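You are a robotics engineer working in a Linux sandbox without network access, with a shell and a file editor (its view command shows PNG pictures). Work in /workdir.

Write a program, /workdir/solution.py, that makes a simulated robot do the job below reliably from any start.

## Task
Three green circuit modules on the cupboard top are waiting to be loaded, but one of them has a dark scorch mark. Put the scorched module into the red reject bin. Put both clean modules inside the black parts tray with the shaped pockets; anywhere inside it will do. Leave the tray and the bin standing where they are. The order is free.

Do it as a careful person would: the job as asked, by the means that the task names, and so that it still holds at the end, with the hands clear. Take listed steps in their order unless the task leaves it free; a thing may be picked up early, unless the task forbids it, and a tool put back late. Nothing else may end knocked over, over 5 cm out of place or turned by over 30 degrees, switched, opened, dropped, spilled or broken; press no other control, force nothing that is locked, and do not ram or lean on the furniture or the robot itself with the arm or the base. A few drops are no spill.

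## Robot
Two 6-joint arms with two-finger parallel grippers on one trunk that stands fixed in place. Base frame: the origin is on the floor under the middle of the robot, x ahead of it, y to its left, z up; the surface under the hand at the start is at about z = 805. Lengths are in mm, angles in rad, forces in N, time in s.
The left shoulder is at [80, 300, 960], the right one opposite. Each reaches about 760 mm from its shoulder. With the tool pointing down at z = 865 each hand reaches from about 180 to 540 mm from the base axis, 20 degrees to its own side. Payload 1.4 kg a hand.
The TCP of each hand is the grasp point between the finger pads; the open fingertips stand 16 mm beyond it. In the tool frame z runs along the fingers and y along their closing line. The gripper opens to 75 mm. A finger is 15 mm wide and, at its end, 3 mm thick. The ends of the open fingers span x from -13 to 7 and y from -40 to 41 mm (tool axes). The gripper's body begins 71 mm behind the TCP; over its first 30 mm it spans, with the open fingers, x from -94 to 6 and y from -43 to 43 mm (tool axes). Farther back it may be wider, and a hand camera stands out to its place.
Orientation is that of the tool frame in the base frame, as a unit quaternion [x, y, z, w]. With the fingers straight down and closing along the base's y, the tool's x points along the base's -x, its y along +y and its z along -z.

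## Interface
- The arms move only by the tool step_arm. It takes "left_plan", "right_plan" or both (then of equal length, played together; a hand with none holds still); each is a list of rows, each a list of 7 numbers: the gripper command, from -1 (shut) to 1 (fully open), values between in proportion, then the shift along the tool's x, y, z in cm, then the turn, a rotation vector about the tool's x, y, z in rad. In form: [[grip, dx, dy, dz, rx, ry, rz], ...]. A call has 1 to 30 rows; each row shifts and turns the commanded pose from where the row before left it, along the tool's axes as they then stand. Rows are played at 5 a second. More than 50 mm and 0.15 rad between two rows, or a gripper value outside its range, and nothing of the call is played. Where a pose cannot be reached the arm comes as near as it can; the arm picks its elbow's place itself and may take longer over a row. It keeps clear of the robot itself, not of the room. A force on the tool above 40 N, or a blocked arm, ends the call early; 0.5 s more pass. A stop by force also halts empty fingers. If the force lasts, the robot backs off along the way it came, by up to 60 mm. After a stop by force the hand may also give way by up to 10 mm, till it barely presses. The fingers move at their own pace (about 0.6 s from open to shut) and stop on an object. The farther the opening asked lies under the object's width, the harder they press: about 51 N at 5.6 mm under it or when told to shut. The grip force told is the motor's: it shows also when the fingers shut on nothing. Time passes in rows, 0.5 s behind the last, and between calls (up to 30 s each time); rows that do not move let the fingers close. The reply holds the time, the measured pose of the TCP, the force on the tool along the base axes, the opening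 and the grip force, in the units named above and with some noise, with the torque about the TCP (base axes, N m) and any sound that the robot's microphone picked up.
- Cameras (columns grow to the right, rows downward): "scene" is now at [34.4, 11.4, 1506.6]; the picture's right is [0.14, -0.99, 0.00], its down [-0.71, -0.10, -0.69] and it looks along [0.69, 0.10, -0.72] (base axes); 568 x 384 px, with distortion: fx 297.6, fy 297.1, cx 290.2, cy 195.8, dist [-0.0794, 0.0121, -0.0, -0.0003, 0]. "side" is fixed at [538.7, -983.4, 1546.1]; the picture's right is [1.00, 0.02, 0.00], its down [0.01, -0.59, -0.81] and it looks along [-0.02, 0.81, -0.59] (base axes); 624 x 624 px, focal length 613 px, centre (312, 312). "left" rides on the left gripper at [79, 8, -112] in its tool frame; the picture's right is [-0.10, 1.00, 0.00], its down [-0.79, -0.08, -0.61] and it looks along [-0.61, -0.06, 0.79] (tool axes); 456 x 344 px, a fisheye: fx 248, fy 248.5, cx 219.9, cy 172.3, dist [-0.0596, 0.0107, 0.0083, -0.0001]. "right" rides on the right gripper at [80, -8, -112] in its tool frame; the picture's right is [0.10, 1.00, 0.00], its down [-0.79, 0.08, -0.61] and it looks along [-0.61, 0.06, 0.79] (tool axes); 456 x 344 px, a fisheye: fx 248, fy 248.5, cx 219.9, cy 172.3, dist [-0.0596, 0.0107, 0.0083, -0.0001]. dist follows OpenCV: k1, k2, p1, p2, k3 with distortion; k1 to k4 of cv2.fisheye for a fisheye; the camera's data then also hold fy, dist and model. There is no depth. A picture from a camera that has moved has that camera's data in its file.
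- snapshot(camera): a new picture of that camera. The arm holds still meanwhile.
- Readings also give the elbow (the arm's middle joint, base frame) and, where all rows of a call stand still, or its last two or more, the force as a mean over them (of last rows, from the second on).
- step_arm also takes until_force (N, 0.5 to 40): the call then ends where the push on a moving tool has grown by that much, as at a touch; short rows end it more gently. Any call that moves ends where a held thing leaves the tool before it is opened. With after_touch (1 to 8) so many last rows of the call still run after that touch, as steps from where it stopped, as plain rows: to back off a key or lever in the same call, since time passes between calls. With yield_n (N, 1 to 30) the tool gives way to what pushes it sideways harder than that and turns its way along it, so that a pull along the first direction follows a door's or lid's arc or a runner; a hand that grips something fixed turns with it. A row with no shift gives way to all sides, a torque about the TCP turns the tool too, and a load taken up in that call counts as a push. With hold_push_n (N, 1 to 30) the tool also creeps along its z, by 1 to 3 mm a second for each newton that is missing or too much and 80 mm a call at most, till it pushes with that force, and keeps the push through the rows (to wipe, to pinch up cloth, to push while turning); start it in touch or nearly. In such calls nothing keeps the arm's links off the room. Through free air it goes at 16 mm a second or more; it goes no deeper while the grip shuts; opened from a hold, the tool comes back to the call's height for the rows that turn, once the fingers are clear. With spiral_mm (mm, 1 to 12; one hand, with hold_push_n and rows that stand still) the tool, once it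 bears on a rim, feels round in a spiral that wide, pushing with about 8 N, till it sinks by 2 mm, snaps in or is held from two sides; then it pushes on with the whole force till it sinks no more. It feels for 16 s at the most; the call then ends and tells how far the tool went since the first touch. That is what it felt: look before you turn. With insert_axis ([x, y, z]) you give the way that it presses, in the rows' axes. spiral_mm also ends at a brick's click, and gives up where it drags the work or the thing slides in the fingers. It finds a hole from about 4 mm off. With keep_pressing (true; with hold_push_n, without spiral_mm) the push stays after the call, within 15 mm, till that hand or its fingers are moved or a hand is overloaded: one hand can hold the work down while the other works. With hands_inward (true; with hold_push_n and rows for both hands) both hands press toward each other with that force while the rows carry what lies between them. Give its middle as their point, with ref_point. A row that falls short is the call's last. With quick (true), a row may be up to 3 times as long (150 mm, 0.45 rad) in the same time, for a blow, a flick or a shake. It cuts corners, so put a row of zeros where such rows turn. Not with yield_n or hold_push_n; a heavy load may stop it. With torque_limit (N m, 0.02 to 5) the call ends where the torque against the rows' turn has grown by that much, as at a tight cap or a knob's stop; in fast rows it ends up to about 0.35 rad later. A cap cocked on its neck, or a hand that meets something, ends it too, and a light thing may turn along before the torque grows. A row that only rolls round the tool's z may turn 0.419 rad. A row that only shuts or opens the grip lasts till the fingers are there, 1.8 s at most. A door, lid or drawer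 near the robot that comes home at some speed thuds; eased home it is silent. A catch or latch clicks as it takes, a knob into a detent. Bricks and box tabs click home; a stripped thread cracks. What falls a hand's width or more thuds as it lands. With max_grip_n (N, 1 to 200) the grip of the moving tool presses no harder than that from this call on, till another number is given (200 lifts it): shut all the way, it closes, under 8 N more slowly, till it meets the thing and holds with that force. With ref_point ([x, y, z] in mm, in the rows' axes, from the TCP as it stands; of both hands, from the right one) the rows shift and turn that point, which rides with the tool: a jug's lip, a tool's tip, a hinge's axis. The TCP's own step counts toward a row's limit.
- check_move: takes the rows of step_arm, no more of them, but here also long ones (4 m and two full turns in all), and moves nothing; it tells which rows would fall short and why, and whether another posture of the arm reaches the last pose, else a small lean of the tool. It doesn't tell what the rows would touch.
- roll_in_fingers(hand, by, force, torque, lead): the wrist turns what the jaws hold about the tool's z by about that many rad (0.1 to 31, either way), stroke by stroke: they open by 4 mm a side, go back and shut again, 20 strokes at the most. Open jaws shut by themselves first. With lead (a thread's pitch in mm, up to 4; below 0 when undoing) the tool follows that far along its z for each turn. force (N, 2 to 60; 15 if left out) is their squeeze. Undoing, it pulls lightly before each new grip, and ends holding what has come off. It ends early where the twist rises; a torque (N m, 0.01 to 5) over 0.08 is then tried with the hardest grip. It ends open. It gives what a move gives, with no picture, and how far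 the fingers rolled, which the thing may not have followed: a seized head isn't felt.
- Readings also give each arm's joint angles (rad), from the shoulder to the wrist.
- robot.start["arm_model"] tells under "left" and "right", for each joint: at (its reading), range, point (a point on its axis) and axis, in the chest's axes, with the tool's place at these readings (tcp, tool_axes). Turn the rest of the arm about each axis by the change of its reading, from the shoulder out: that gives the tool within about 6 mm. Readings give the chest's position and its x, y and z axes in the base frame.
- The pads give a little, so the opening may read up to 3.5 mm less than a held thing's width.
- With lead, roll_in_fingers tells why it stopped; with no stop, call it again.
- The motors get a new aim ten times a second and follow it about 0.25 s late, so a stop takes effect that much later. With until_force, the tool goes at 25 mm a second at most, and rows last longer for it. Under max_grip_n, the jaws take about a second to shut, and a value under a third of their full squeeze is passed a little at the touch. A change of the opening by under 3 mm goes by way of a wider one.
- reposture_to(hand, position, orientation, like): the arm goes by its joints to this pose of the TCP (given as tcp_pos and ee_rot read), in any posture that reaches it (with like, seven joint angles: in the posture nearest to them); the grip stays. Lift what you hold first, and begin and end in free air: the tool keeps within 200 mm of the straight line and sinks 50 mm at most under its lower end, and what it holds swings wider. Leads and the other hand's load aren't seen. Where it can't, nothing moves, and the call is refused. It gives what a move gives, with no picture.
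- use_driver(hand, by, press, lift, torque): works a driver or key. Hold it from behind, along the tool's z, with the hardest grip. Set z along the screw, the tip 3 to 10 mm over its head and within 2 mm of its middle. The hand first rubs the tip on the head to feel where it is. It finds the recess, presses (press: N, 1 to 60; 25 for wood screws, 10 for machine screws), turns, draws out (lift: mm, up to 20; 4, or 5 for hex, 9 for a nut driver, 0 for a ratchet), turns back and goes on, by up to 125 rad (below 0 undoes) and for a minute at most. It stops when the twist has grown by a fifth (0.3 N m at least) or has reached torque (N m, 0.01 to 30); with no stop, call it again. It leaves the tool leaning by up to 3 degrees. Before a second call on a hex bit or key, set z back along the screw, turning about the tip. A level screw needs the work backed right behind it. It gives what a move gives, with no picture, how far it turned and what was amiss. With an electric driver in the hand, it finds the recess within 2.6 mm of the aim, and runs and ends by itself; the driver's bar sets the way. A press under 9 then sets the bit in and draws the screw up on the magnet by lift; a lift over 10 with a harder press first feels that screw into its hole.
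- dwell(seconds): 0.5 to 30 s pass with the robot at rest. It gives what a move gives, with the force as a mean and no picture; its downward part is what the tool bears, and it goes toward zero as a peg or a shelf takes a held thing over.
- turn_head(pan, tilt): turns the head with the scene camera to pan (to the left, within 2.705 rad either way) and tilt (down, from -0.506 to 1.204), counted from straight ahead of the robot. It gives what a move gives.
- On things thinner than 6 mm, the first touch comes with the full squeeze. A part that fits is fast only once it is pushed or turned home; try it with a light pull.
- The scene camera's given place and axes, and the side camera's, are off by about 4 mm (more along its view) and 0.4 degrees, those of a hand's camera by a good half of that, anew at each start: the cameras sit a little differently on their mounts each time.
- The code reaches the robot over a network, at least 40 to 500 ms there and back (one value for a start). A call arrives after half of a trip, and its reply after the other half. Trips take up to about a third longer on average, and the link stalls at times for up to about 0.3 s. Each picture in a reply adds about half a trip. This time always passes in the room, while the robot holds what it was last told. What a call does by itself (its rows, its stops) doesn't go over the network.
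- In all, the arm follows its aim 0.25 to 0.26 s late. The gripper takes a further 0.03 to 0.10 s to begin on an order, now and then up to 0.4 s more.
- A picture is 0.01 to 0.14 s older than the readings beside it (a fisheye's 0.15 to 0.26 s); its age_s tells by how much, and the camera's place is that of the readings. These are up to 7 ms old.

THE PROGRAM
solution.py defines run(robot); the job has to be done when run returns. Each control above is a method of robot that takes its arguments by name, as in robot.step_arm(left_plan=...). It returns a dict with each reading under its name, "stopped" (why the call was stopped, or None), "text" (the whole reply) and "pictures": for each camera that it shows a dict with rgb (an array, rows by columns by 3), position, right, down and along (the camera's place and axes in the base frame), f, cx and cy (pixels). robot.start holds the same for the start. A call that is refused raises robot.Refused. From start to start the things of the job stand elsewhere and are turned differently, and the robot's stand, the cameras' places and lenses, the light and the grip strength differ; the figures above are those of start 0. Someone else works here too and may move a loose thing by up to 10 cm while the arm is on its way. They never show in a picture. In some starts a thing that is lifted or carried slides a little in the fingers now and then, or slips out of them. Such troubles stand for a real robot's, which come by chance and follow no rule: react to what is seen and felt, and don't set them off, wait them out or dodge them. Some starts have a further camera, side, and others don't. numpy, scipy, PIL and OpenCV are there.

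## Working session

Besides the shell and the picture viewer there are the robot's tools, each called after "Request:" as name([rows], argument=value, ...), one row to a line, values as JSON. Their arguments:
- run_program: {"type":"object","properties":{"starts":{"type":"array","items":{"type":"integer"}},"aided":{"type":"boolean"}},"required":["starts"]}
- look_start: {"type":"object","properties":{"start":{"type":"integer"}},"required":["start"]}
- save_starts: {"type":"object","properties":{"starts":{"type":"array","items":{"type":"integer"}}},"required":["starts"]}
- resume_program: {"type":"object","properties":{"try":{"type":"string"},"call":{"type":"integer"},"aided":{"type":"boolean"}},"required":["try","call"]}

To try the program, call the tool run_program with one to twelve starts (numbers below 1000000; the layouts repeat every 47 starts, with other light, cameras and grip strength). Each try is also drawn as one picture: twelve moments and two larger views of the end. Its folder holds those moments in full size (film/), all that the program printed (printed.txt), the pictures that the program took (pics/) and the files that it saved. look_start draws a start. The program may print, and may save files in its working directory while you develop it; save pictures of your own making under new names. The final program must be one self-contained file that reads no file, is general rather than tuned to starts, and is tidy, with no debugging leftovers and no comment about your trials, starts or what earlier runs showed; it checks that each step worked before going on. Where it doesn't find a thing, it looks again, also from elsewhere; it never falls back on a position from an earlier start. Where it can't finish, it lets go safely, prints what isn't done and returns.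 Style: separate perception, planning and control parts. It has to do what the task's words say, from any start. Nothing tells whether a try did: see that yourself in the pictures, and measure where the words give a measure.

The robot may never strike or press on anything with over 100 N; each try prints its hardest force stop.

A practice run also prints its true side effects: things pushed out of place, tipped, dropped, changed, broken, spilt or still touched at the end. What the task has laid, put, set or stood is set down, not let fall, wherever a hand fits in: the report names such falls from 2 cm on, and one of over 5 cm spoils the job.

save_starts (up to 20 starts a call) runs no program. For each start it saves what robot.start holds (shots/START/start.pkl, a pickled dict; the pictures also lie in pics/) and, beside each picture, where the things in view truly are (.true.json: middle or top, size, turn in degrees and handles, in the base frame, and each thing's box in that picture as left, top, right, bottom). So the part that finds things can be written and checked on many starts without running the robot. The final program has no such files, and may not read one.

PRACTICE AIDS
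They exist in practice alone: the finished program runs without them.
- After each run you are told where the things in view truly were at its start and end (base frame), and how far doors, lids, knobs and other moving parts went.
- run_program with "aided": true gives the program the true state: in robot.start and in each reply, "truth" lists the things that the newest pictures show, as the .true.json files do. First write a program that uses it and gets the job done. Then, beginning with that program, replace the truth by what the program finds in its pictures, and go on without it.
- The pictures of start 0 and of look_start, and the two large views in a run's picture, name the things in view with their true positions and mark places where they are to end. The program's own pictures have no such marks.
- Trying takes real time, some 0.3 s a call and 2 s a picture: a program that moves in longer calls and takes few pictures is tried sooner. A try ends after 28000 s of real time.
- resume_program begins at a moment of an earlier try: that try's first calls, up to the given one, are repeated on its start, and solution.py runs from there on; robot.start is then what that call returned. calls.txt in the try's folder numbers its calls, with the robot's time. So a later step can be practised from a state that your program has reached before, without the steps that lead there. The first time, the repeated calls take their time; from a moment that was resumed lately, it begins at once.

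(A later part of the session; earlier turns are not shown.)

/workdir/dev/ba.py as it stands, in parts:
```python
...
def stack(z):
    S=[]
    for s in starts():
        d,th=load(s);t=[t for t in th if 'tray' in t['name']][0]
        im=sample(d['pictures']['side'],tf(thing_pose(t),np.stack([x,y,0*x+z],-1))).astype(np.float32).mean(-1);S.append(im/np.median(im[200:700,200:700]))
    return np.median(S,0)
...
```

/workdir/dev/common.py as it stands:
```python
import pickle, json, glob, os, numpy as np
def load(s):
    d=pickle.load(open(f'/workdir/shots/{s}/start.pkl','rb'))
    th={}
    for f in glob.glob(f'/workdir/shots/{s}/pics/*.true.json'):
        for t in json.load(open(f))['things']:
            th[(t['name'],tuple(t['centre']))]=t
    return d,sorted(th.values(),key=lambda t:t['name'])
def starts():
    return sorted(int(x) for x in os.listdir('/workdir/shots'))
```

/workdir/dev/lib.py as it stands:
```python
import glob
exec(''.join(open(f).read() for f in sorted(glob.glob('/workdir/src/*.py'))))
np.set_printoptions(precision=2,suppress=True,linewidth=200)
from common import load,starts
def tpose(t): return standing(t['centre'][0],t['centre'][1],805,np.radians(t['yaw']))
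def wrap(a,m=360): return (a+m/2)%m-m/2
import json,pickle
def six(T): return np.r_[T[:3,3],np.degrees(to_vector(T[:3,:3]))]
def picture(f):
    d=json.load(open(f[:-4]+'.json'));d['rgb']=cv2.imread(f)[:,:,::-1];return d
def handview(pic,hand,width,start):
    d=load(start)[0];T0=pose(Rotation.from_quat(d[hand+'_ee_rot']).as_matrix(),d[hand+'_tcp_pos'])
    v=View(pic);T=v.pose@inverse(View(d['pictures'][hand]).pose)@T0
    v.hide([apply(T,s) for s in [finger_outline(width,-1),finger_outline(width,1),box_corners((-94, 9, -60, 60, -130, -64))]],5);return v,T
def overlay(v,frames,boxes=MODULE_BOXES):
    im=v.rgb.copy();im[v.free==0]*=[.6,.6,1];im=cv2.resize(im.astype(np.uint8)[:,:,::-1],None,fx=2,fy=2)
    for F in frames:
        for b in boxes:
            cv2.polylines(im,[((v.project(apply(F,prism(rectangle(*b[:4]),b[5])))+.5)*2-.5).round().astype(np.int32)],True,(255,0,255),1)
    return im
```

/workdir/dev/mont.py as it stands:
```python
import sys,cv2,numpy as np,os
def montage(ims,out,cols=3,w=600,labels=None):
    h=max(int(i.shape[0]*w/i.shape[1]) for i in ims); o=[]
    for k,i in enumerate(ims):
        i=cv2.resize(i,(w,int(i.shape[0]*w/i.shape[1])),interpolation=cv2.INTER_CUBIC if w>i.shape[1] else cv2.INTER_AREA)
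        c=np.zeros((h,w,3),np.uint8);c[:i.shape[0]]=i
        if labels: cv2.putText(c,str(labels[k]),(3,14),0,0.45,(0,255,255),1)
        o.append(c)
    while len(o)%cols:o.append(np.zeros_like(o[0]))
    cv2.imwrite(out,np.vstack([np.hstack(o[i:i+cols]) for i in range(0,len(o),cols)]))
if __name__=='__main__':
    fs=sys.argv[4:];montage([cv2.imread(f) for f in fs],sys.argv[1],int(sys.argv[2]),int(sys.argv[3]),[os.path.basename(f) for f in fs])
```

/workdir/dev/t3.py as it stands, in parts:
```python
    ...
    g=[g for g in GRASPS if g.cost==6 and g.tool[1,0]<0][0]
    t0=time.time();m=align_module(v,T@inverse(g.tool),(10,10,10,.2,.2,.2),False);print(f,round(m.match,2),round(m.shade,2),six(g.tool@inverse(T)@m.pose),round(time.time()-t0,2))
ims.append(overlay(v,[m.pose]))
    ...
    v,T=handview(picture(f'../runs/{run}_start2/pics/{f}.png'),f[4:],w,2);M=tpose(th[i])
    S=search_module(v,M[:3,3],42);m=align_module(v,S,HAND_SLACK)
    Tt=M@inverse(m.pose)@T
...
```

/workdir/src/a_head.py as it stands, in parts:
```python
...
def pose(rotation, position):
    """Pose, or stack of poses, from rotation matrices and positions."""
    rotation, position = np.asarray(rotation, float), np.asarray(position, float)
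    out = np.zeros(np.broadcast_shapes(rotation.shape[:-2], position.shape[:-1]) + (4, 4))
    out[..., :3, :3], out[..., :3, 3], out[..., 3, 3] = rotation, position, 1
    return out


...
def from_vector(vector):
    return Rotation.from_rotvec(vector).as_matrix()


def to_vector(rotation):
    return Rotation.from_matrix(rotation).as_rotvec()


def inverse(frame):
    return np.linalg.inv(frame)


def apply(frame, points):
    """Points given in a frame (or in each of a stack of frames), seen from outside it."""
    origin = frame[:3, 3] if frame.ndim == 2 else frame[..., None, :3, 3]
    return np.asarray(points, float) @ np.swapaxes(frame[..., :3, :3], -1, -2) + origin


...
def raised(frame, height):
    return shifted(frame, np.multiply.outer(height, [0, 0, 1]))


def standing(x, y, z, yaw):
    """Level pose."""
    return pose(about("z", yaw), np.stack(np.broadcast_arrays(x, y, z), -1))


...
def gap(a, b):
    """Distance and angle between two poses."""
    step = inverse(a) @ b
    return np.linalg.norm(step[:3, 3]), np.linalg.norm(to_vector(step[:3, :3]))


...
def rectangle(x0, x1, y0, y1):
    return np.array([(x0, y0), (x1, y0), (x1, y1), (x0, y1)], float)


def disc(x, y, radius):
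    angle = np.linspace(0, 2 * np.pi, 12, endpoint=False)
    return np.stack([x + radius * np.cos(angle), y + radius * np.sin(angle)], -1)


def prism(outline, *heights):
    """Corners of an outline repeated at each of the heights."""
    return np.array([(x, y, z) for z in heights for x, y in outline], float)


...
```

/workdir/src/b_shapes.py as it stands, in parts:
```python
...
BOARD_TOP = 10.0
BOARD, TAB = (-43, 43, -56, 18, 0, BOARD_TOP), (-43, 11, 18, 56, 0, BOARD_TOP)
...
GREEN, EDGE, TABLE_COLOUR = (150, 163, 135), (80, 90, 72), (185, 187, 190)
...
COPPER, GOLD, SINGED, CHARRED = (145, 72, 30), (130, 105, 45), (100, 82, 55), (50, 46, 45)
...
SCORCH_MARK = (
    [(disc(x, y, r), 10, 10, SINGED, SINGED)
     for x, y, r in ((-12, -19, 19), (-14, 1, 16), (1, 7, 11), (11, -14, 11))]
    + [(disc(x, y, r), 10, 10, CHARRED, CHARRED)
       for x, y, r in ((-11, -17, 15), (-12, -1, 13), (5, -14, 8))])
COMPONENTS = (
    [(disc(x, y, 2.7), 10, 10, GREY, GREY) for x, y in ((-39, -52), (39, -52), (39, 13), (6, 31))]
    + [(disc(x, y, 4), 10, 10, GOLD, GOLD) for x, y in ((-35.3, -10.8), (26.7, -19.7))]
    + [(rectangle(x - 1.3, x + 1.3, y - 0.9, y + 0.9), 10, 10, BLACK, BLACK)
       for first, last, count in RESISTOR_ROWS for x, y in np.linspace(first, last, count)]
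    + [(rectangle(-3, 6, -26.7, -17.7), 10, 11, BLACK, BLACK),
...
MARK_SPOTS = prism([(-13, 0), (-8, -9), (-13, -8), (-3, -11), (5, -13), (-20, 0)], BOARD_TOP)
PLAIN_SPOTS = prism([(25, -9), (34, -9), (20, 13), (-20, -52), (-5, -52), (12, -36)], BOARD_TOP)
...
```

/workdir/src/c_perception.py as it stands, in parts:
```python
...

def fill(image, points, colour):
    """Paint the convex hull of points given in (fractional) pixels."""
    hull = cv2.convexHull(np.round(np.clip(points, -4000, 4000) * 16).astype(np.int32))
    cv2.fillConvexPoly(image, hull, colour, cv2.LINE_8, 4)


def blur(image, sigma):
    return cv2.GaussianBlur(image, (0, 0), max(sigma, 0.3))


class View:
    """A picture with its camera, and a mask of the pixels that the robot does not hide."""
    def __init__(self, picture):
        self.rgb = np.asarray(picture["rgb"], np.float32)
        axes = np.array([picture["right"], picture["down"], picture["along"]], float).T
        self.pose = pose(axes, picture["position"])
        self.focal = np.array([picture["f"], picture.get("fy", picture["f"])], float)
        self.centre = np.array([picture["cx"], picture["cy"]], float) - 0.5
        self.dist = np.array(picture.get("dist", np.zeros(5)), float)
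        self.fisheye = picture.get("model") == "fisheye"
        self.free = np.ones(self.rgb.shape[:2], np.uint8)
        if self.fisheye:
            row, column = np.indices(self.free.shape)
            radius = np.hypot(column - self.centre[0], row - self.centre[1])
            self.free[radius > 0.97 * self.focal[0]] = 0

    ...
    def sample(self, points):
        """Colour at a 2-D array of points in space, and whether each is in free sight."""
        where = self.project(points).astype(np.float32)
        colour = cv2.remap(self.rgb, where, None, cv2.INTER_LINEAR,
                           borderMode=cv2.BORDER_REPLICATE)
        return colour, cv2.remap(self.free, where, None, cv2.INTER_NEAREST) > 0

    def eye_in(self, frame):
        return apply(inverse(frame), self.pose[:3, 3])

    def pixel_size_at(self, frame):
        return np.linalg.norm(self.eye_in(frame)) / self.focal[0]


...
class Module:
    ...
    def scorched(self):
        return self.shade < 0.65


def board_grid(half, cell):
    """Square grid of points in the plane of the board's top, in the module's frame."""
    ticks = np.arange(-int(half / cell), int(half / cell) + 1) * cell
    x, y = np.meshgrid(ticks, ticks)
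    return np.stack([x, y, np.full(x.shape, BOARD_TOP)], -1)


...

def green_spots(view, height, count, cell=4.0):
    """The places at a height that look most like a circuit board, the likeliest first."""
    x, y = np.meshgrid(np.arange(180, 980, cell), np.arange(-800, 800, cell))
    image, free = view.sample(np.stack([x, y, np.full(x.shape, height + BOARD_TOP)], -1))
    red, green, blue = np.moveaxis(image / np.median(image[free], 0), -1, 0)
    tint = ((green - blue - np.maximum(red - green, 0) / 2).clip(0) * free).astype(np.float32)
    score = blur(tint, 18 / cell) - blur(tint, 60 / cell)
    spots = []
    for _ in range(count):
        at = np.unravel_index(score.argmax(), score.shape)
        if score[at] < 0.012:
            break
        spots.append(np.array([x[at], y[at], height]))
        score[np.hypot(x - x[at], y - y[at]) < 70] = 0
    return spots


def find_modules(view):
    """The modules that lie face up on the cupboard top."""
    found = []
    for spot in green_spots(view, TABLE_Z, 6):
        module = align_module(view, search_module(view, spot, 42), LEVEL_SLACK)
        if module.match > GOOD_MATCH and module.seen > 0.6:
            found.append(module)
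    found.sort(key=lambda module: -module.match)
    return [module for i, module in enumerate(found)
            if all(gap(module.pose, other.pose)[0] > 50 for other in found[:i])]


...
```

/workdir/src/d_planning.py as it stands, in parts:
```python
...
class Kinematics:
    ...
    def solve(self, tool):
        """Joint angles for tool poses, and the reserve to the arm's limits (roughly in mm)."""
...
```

View /workdir/view/m.png

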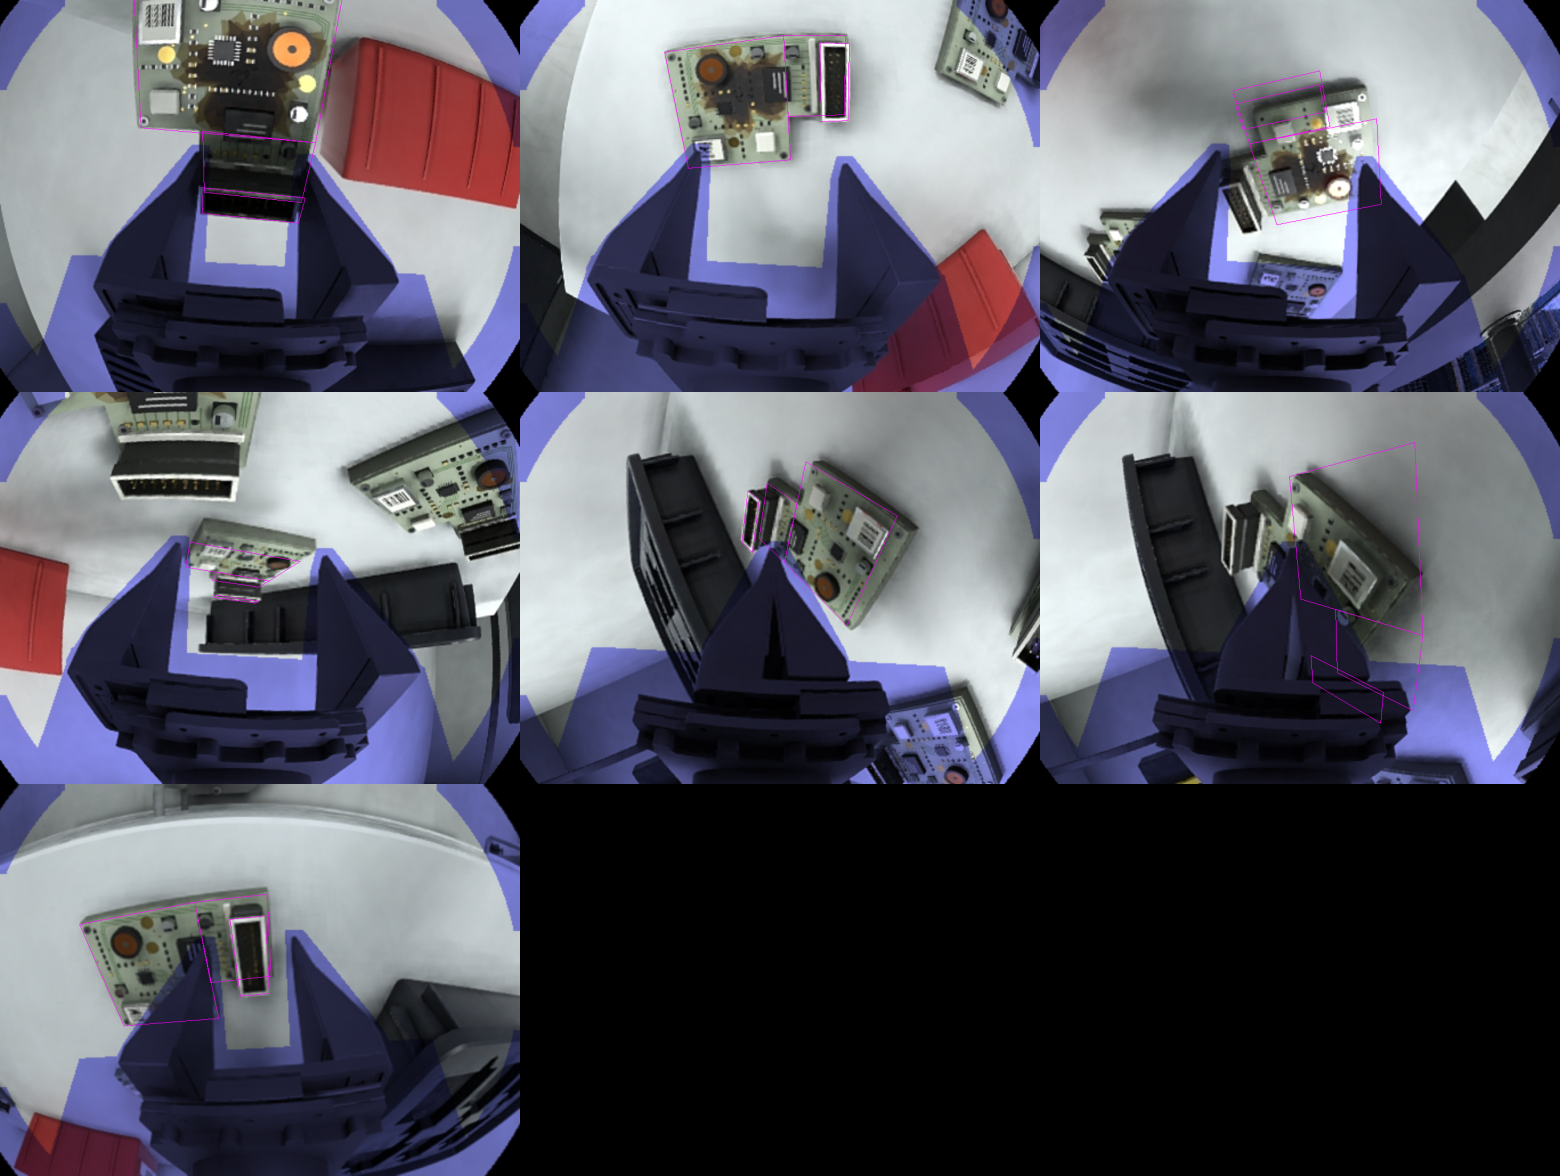

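```bash
cd /workdir/dev; python3 - <<'E'
p='/workdir/src/c_perception.py';s=open(p).read()
a=s.index("def board_grid(");b=s.index("def green_spots(")
s=s[:a]+'''def flat_grid(half, cell):
    """Square grid of points in the plane z = 0."""
    ticks = np.arange(-int(half / cell), int(half / cell) + 1) * cell
    x, y = np.meshgrid(ticks, ticks)
    return np.stack([x, y, np.zeros(x.shape)], -1)


def draw_module(frame, eye, scorched, grid):
    """A module as seen from the eye, cast onto a flat grid: its colour, height and cover.

    The module's frame and the eye are given in the frame of the grid.
    """
    fine = 4
    scale, size = fine / (grid[0, 1, 0] - grid[0, 0, 0]), fine * len(grid)
    canvas = np.empty((size, size, 4), np.uint8)
    cv2.rectangle(canvas, (0, 0), (size, size), (*TABLE_COLOUR, 0), -1)

    def paint(outline, foot, top, colour):
        ray = apply(frame, prism(outline, foot, top)) - eye
        cast = eye - ray * eye[2] / np.minimum(ray[:, 2:], -1)
        fill(canvas, cast[:, :2] * scale + (size - 1) / 2, (*colour, 4 * (foot + top)))

    for foot, colour in ((0, EDGE), (BOARD_TOP, GREEN)):
        for box in (BOARD, TAB):
            paint(rectangle(*box[:4]), foot, BOARD_TOP, colour)
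    for outline, foot, top, colour, side in (SCORCH_MARK if scorched else CLEAN_PADS) + COMPONENTS:
        if top > foot:
            paint(outline, foot, top, side)
        paint(outline, top, top, colour)
    small = cv2.resize(canvas, grid.shape[:2], interpolation=cv2.INTER_AREA).astype(np.float32)
    return small[..., :3].copy(), np.maximum(small[..., 3] / 8, BOARD_TOP / 2), small[..., 3] > 0


def widened(mask, cells):
    kernel = np.ones((2 * abs(int(cells)) + 1,) * 2, np.uint8)
    return (cv2.dilate if cells > 0 else cv2.erode)(mask.astype(np.uint8), kernel) > 0


def detail(image, mask, sigma):
    """Contrast of the masked part of an image at one scale, free of shading and colour cast."""
    mask = mask.astype(np.float32)
    fine, broad = (blur(image * mask[..., None], s) / (blur(mask, s)[..., None] + 1e-6) + 8
                   for s in (sigma, 3 + 2.5 * sigma))
    return np.log(fine / broad)


def search_module(view, spot, radius, turns, cell=3.0):
    """Best level pose of a module within the radius of a spot, among the given turns."""
    plane = raised(pose(np.eye(3), spot), BOARD_TOP)
    image, free = view.sample(apply(plane, flat_grid(90 + radius, cell / 2)))
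    image, free = blur(image, 1.0)[::2, ::2], free[::2, ::2].astype(np.float32)
    image = detail(image, free, 0.7).mean(-1) * free
    grid, best = flat_grid(90, cell), (-np.inf, None)

    def slide(a, b):
        return cv2.matchTemplate(a, b, cv2.TM_CCORR)

    for yaw, scorched in product(turns, (False, True)):
        colour, _, cover = draw_module(standing(0, 0, -BOARD_TOP, yaw), view.eye_in(plane),
                                       scorched, grid)
        mask = widened(cover, 1).astype(np.float32)
        drawn = detail(colour, np.ones_like(mask), 0.9).mean(-1) * mask
        power = np.maximum(slide(free, drawn ** 2), 0.5 * (drawn ** 2).sum())
        score = slide(image, drawn) / np.sqrt(power * (slide(image ** 2, mask).clip(0) + 1))
        _, top, _, at = cv2.minMaxLoc(score)
        if top > best[0]:
            x, y = spot[:2] + (np.array(at) - (len(score) - 1) / 2) * cell
            best = (top, standing(x, y, spot[2], yaw))
    return best[1]


def shade_of(view, frame):
    """Brightness at the place of the scorch mark relative to the bare board."""
    colour, free = view.sample(apply(frame, np.stack([MARK_SPOTS, PLAIN_SPOTS])))
    mark, plain = (np.median(c[f] if f.any() else c) for c, f in zip(colour[..., 1], free))
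    return float(mark / max(plain, 1))


def compare_module(view, frame, scorched, sigma, on_table):
    """Compare the picture with a module drawn at a pose, both blurred by sigma.

    Returns the correlation, the share in sight, and the normal equations for a better pose.
    """
    middle, pixel = np.array([0, 0, BOARD_TOP]), view.pixel_size_at(frame)
    eye = view.eye_in(frame)
    screen = pose(Rotation.align_vectors([eye - middle], [[0, 0, 1]])[0].as_matrix(), middle)
    cell = max(np.clip(0.7 * pixel, 0.8, 1.6), sigma / 2)
    grid, distance = flat_grid(85, cell), np.linalg.norm(eye - middle)
    drawn, height, cover = draw_module(inverse(screen), np.array([0, 0, distance]), scorched, grid)
    image, free = view.sample(apply(frame @ screen, grid))
    used = widened(cover, 2 + sigma / cell if on_table else -1) & free
    if eye[2] < 2 * BOARD_TOP or used.sum() <= 0.15 * cover.sum():
        return 0.0, 0.0, np.zeros((6, 6)), np.zeros(6)

    drawn = detail(blur(drawn, 0.6 * pixel / cell), used, sigma / cell)
    image = detail(image, used, sigma / cell)
    power = np.mean(drawn[used] ** 2) + 1e-6
    image *= np.sqrt(power / (np.mean(image[used] ** 2) + 1e-6))
    error = image - drawn
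    weight = 1 / (1 + blur((error ** 2).mean(-1) * used, 1.5)[used] / (0.6 * sigma * power))

    slope_y, slope_x = (g[used] for g in np.gradient((drawn + image) / 2, cell, axis=(0, 1)))
    slope_z = (slope_x * grid[used][:, :1] + slope_y * grid[used][:, 1:2]) / distance
    ray = apply(screen, grid[used]) - eye
    depth = np.clip((height[used] - eye[2]) / np.minimum(ray[:, 2], -1), 0.6, 1.6)[:, None]
    slope = np.stack([slope_x, slope_y, slope_z], -1) @ screen[:3, :3].T / depth[..., None]
    lever = (eye + ray * depth)[:, None]
    jacobian = -np.concatenate([slope, np.cross(lever, slope)], -1).reshape(-1, 6)
    trusted = jacobian.T * np.repeat(weight, 3) * (cell / np.hypot(sigma, pixel)) ** 2 / (5 * power)
    match = np.mean(image[used] * drawn[used]) / power
    return match, free[cover].mean(), trusted @ jacobian, trusted @ error[used].ravel()


def align_module(view, start, slack, scorched=None, on_table=True):
    """Refine a module's pose, from coarse to fine, till its drawing lies on the picture.

    slack: how far the pose may be expected to lie from the start, along and about its axes.
    """
    frame, stiffness = start, 1 / np.asarray(slack, float) ** 2
    for sigma in (4, 2, 1):
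        marked = shade_of(view, frame) < SCORCH_SHADE if scorched is None else scorched
        for _ in range(8):
            match, seen, normal, gradient = compare_module(view, frame, marked, sigma, on_table)
            moved = inverse(start) @ frame
            pull = stiffness * np.r_[moved[:3, 3], to_vector(moved[:3, :3])]
            step = np.linalg.solve(normal + np.diag(stiffness), gradient - pull)
            frame = frame @ pose(from_vector(step[3:]), step[:3])
            if np.linalg.norm(step * [1, 1, 1, 40, 40, 40]) < 0.1 * sigma:
                break
    return Module(frame, float(match), float(seen), shade_of(view, frame))


'''+s[b:]
s=s.replace("search_module(view, spot, 42)","search_module(view, spot, 42, ALL_TURNS)")
s=s.replace("self.shade < 0.65","self.shade < SCORCH_SHADE")
s=s.replace('''

def fill(image''','''
ALL_TURNS = np.radians(np.arange(0, 360, 10))
LEVEL_SLACK = (30, 30, 0.1, 0.001, 0.001, 0.4)
HAND_SLACK = (30, 30, 8, 0.05, 0.05, 0.4)
GOOD_MATCH = 0.55
SCORCH_SHADE = 0.62


def fill(image''',1)
s=s.replace("0.97 * self.focal[0]","1.0 * self.focal[0]").replace("radius > 1.0 * self.focal[0]","radius > self.focal[0]")
open(p,'w').write(s)
p='/workdir/src/b_shapes.py';s=open(p).read()
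s=s.replace("COMPONENTS = (","CLEAN_PADS = [(disc(x, y, 4), 10, 10, GOLD, GOLD) for x, y in ((-18.8, -11.8), (9.5, 8.3))]\nCOMPONENTS = (")
open(p,'w').write(s)
E
sed -i 's/,.2,.2,.2),False)/,.2,.2,.2),True,False)/; s/search_module(v,M\[:3,3\],42)/search_module(v,M[:3,3],30,ALL_TURNS)/; s/S,HAND_SLACK)/S,HAND_SLACK,i==4)/' t3.py; python3 t3.py
cat > t1b.py <<'E'
from lib import *
import time
good=[];bad=[]
for s in starts():
    d,th=load(s);v=View(d['pictures']['scene'])
    for spot in green_spots(v,805,6):
        m=align_module(v,search_module(v,spot,42,ALL_TURNS),LEVEL_SLACK)
        e=min((gap(m.pose,tpose(t)) for t in th if 'module' in t['name']))
        (good if e[0]<20 and e[1]<.1 else bad).append((round(m.match,2),s,round(e[0])))
print(len(good),sorted(good)[:10]);print(sorted(bad)[::-1][:8])
E
python3 t1b.py
```

```text
043 0.85 0.3 [ 0.48  0.44  0.5  -2.82  1.74  0.27] 0.15
045 0.85 0.31 [ 0.46  0.48  0.47 -2.81  1.78  0.29] 0.14
048 0.73 0.31 [-0.15 -0.1   1.17 -3.45  1.75  0.12] 0.23
051 0.63 0.23 [-0.83 -0.28  1.36 -4.24  2.48  0.64] 0.29
055 0.61 0.23 [-1.09 -0.62  1.98 -5.16  2.32  0.52] 0.26
059 0.63 0.23 [-0.46 -0.09  0.95 -3.74  2.23  0.33] 0.27
016_right 0.77 0.93 0.29 [ 0.14 -0.12  0.82 -0.04 -1.07  4.58] tcp err [-0.23 -2.24 -1.18] skew [-1.03  0.15  4.59]
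021_right 0.89 0.97 0.32 [-2.87 -0.67 -0.57 -0.56 -1.55  4.02] tcp err [ 1.78 -5.18  0.02] skew [-0.42  1.61  4.02]
026_right 0.69 0.9 0.33 [ 0.07  6.14  3.38  2.21 -1.77  5.13] tcp err [-3.37 -4.73 -3.98] skew [-2.62 -1.18  5.11]
036_right 0.33 0.73 0.57 [ -32.8    29.3   -11.24   -7.      8.3  -177.5 ] tcp err [-29.28  77.89  18.49] skew [   1.59  -11.34 -177.47]
041_right 0.91 0.99 0.97 [-3.46  5.09  2.31 -0.86 -1.03  3.59] tcp err [ 3.   -5.81 -2.85] skew [-0.04  1.34  3.59]
046_right 0.69 0.8 1.64 [ 3.12  8.74  6.68  0.18 -2.59  3.53] tcp err [-2.65 -8.81 -6.47] skew [-2.05 -1.64  3.5 ]
051_right 0.77 0.98 0.97 [-1.63  2.74  6.59  1.29 -1.9   3.19] tcp err [-1.32 -1.75 -5.87] skew [-0.77  0.58  3.81]
056_right 0.84 1.0 0.99 [-6.    3.09  6.83  1.28 -1.31  3.67] tcp err [-2.03 -2.34 -5.11] skew [-0.91  0.76  3.93]
060_right 0.58 0.99 1.01 [-4.47  2.49  8.52  2.64 -1.97  3.5 ] tcp err [-1.64 -0.91 -4.97] skew [0.14 1.84 4.44]
085_left 0.9 1.0 1.04 [-1.42 -6.55 -3.5  -2.97 -0.19  1.75] tcp err [ 2.23 -0.94  3.86] skew [-1.77  2.27  1.91]
090_left 0.87 1.0 1.02 [-3.34 -5.65 -3.73 -3.2  -0.71  1.69] tcp err [4.15 0.74 3.12] skew [-1.45  2.94  1.68]
095_left 0.75 0.98 1.13 [-2.38 -1.88 -0.04 -0.56 -1.31  1.45] tcp err [ 3.81  1.12 -0.43] skew [ 1.3  -0.56  1.46]
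013_right 0.8 0.96 1.43 [ 0.42  4.78 11.96  1.16 -3.02  2.81] tcp err [ -2.89  -2.85 -11.68] skew [-0.47  0.46  4.23]
021_right 0.23 0.72 0.49 [-19.36  36.66 -12.85  -3.51  -1.61   8.41] tcp err [-33.48 -28.02   9.44] skew [3.55 6.78 5.2 ]
040_right 0.83 0.86 0.3 [ 0.84  3.52  1.88 -1.09 -1.33  4.5 ] tcp err [-0.42 -3.61 -0.72] skew [-1.03 -0.97  4.6 ]
084_left 0.92 0.79 0.74 [ 1.37 -4.34 -2.5  -2.41  0.84  1.23] tcp err [-1.26  3.07  4.15] skew [-2.39 -0.95  1.19]
137 [(0.74, 28, 2), (0.74, 28, 2), (0.75, 0, 10), (0.75, 0, 10), (0.76, 33, 9), (0.76, 33, 9), (0.82, 26, 9), (0.83, 23, 2), (0.83, 23, 2), (0.84, 15, 5)]
[(0.63, 0, 102), (0.62, 31, 89), (0.62, 7, 97), (0.61, 26, 100), (0.61, 16, 97), (0.61, 15, 92), (0.58, 17, 100), (0.58, 8, 90)]
```

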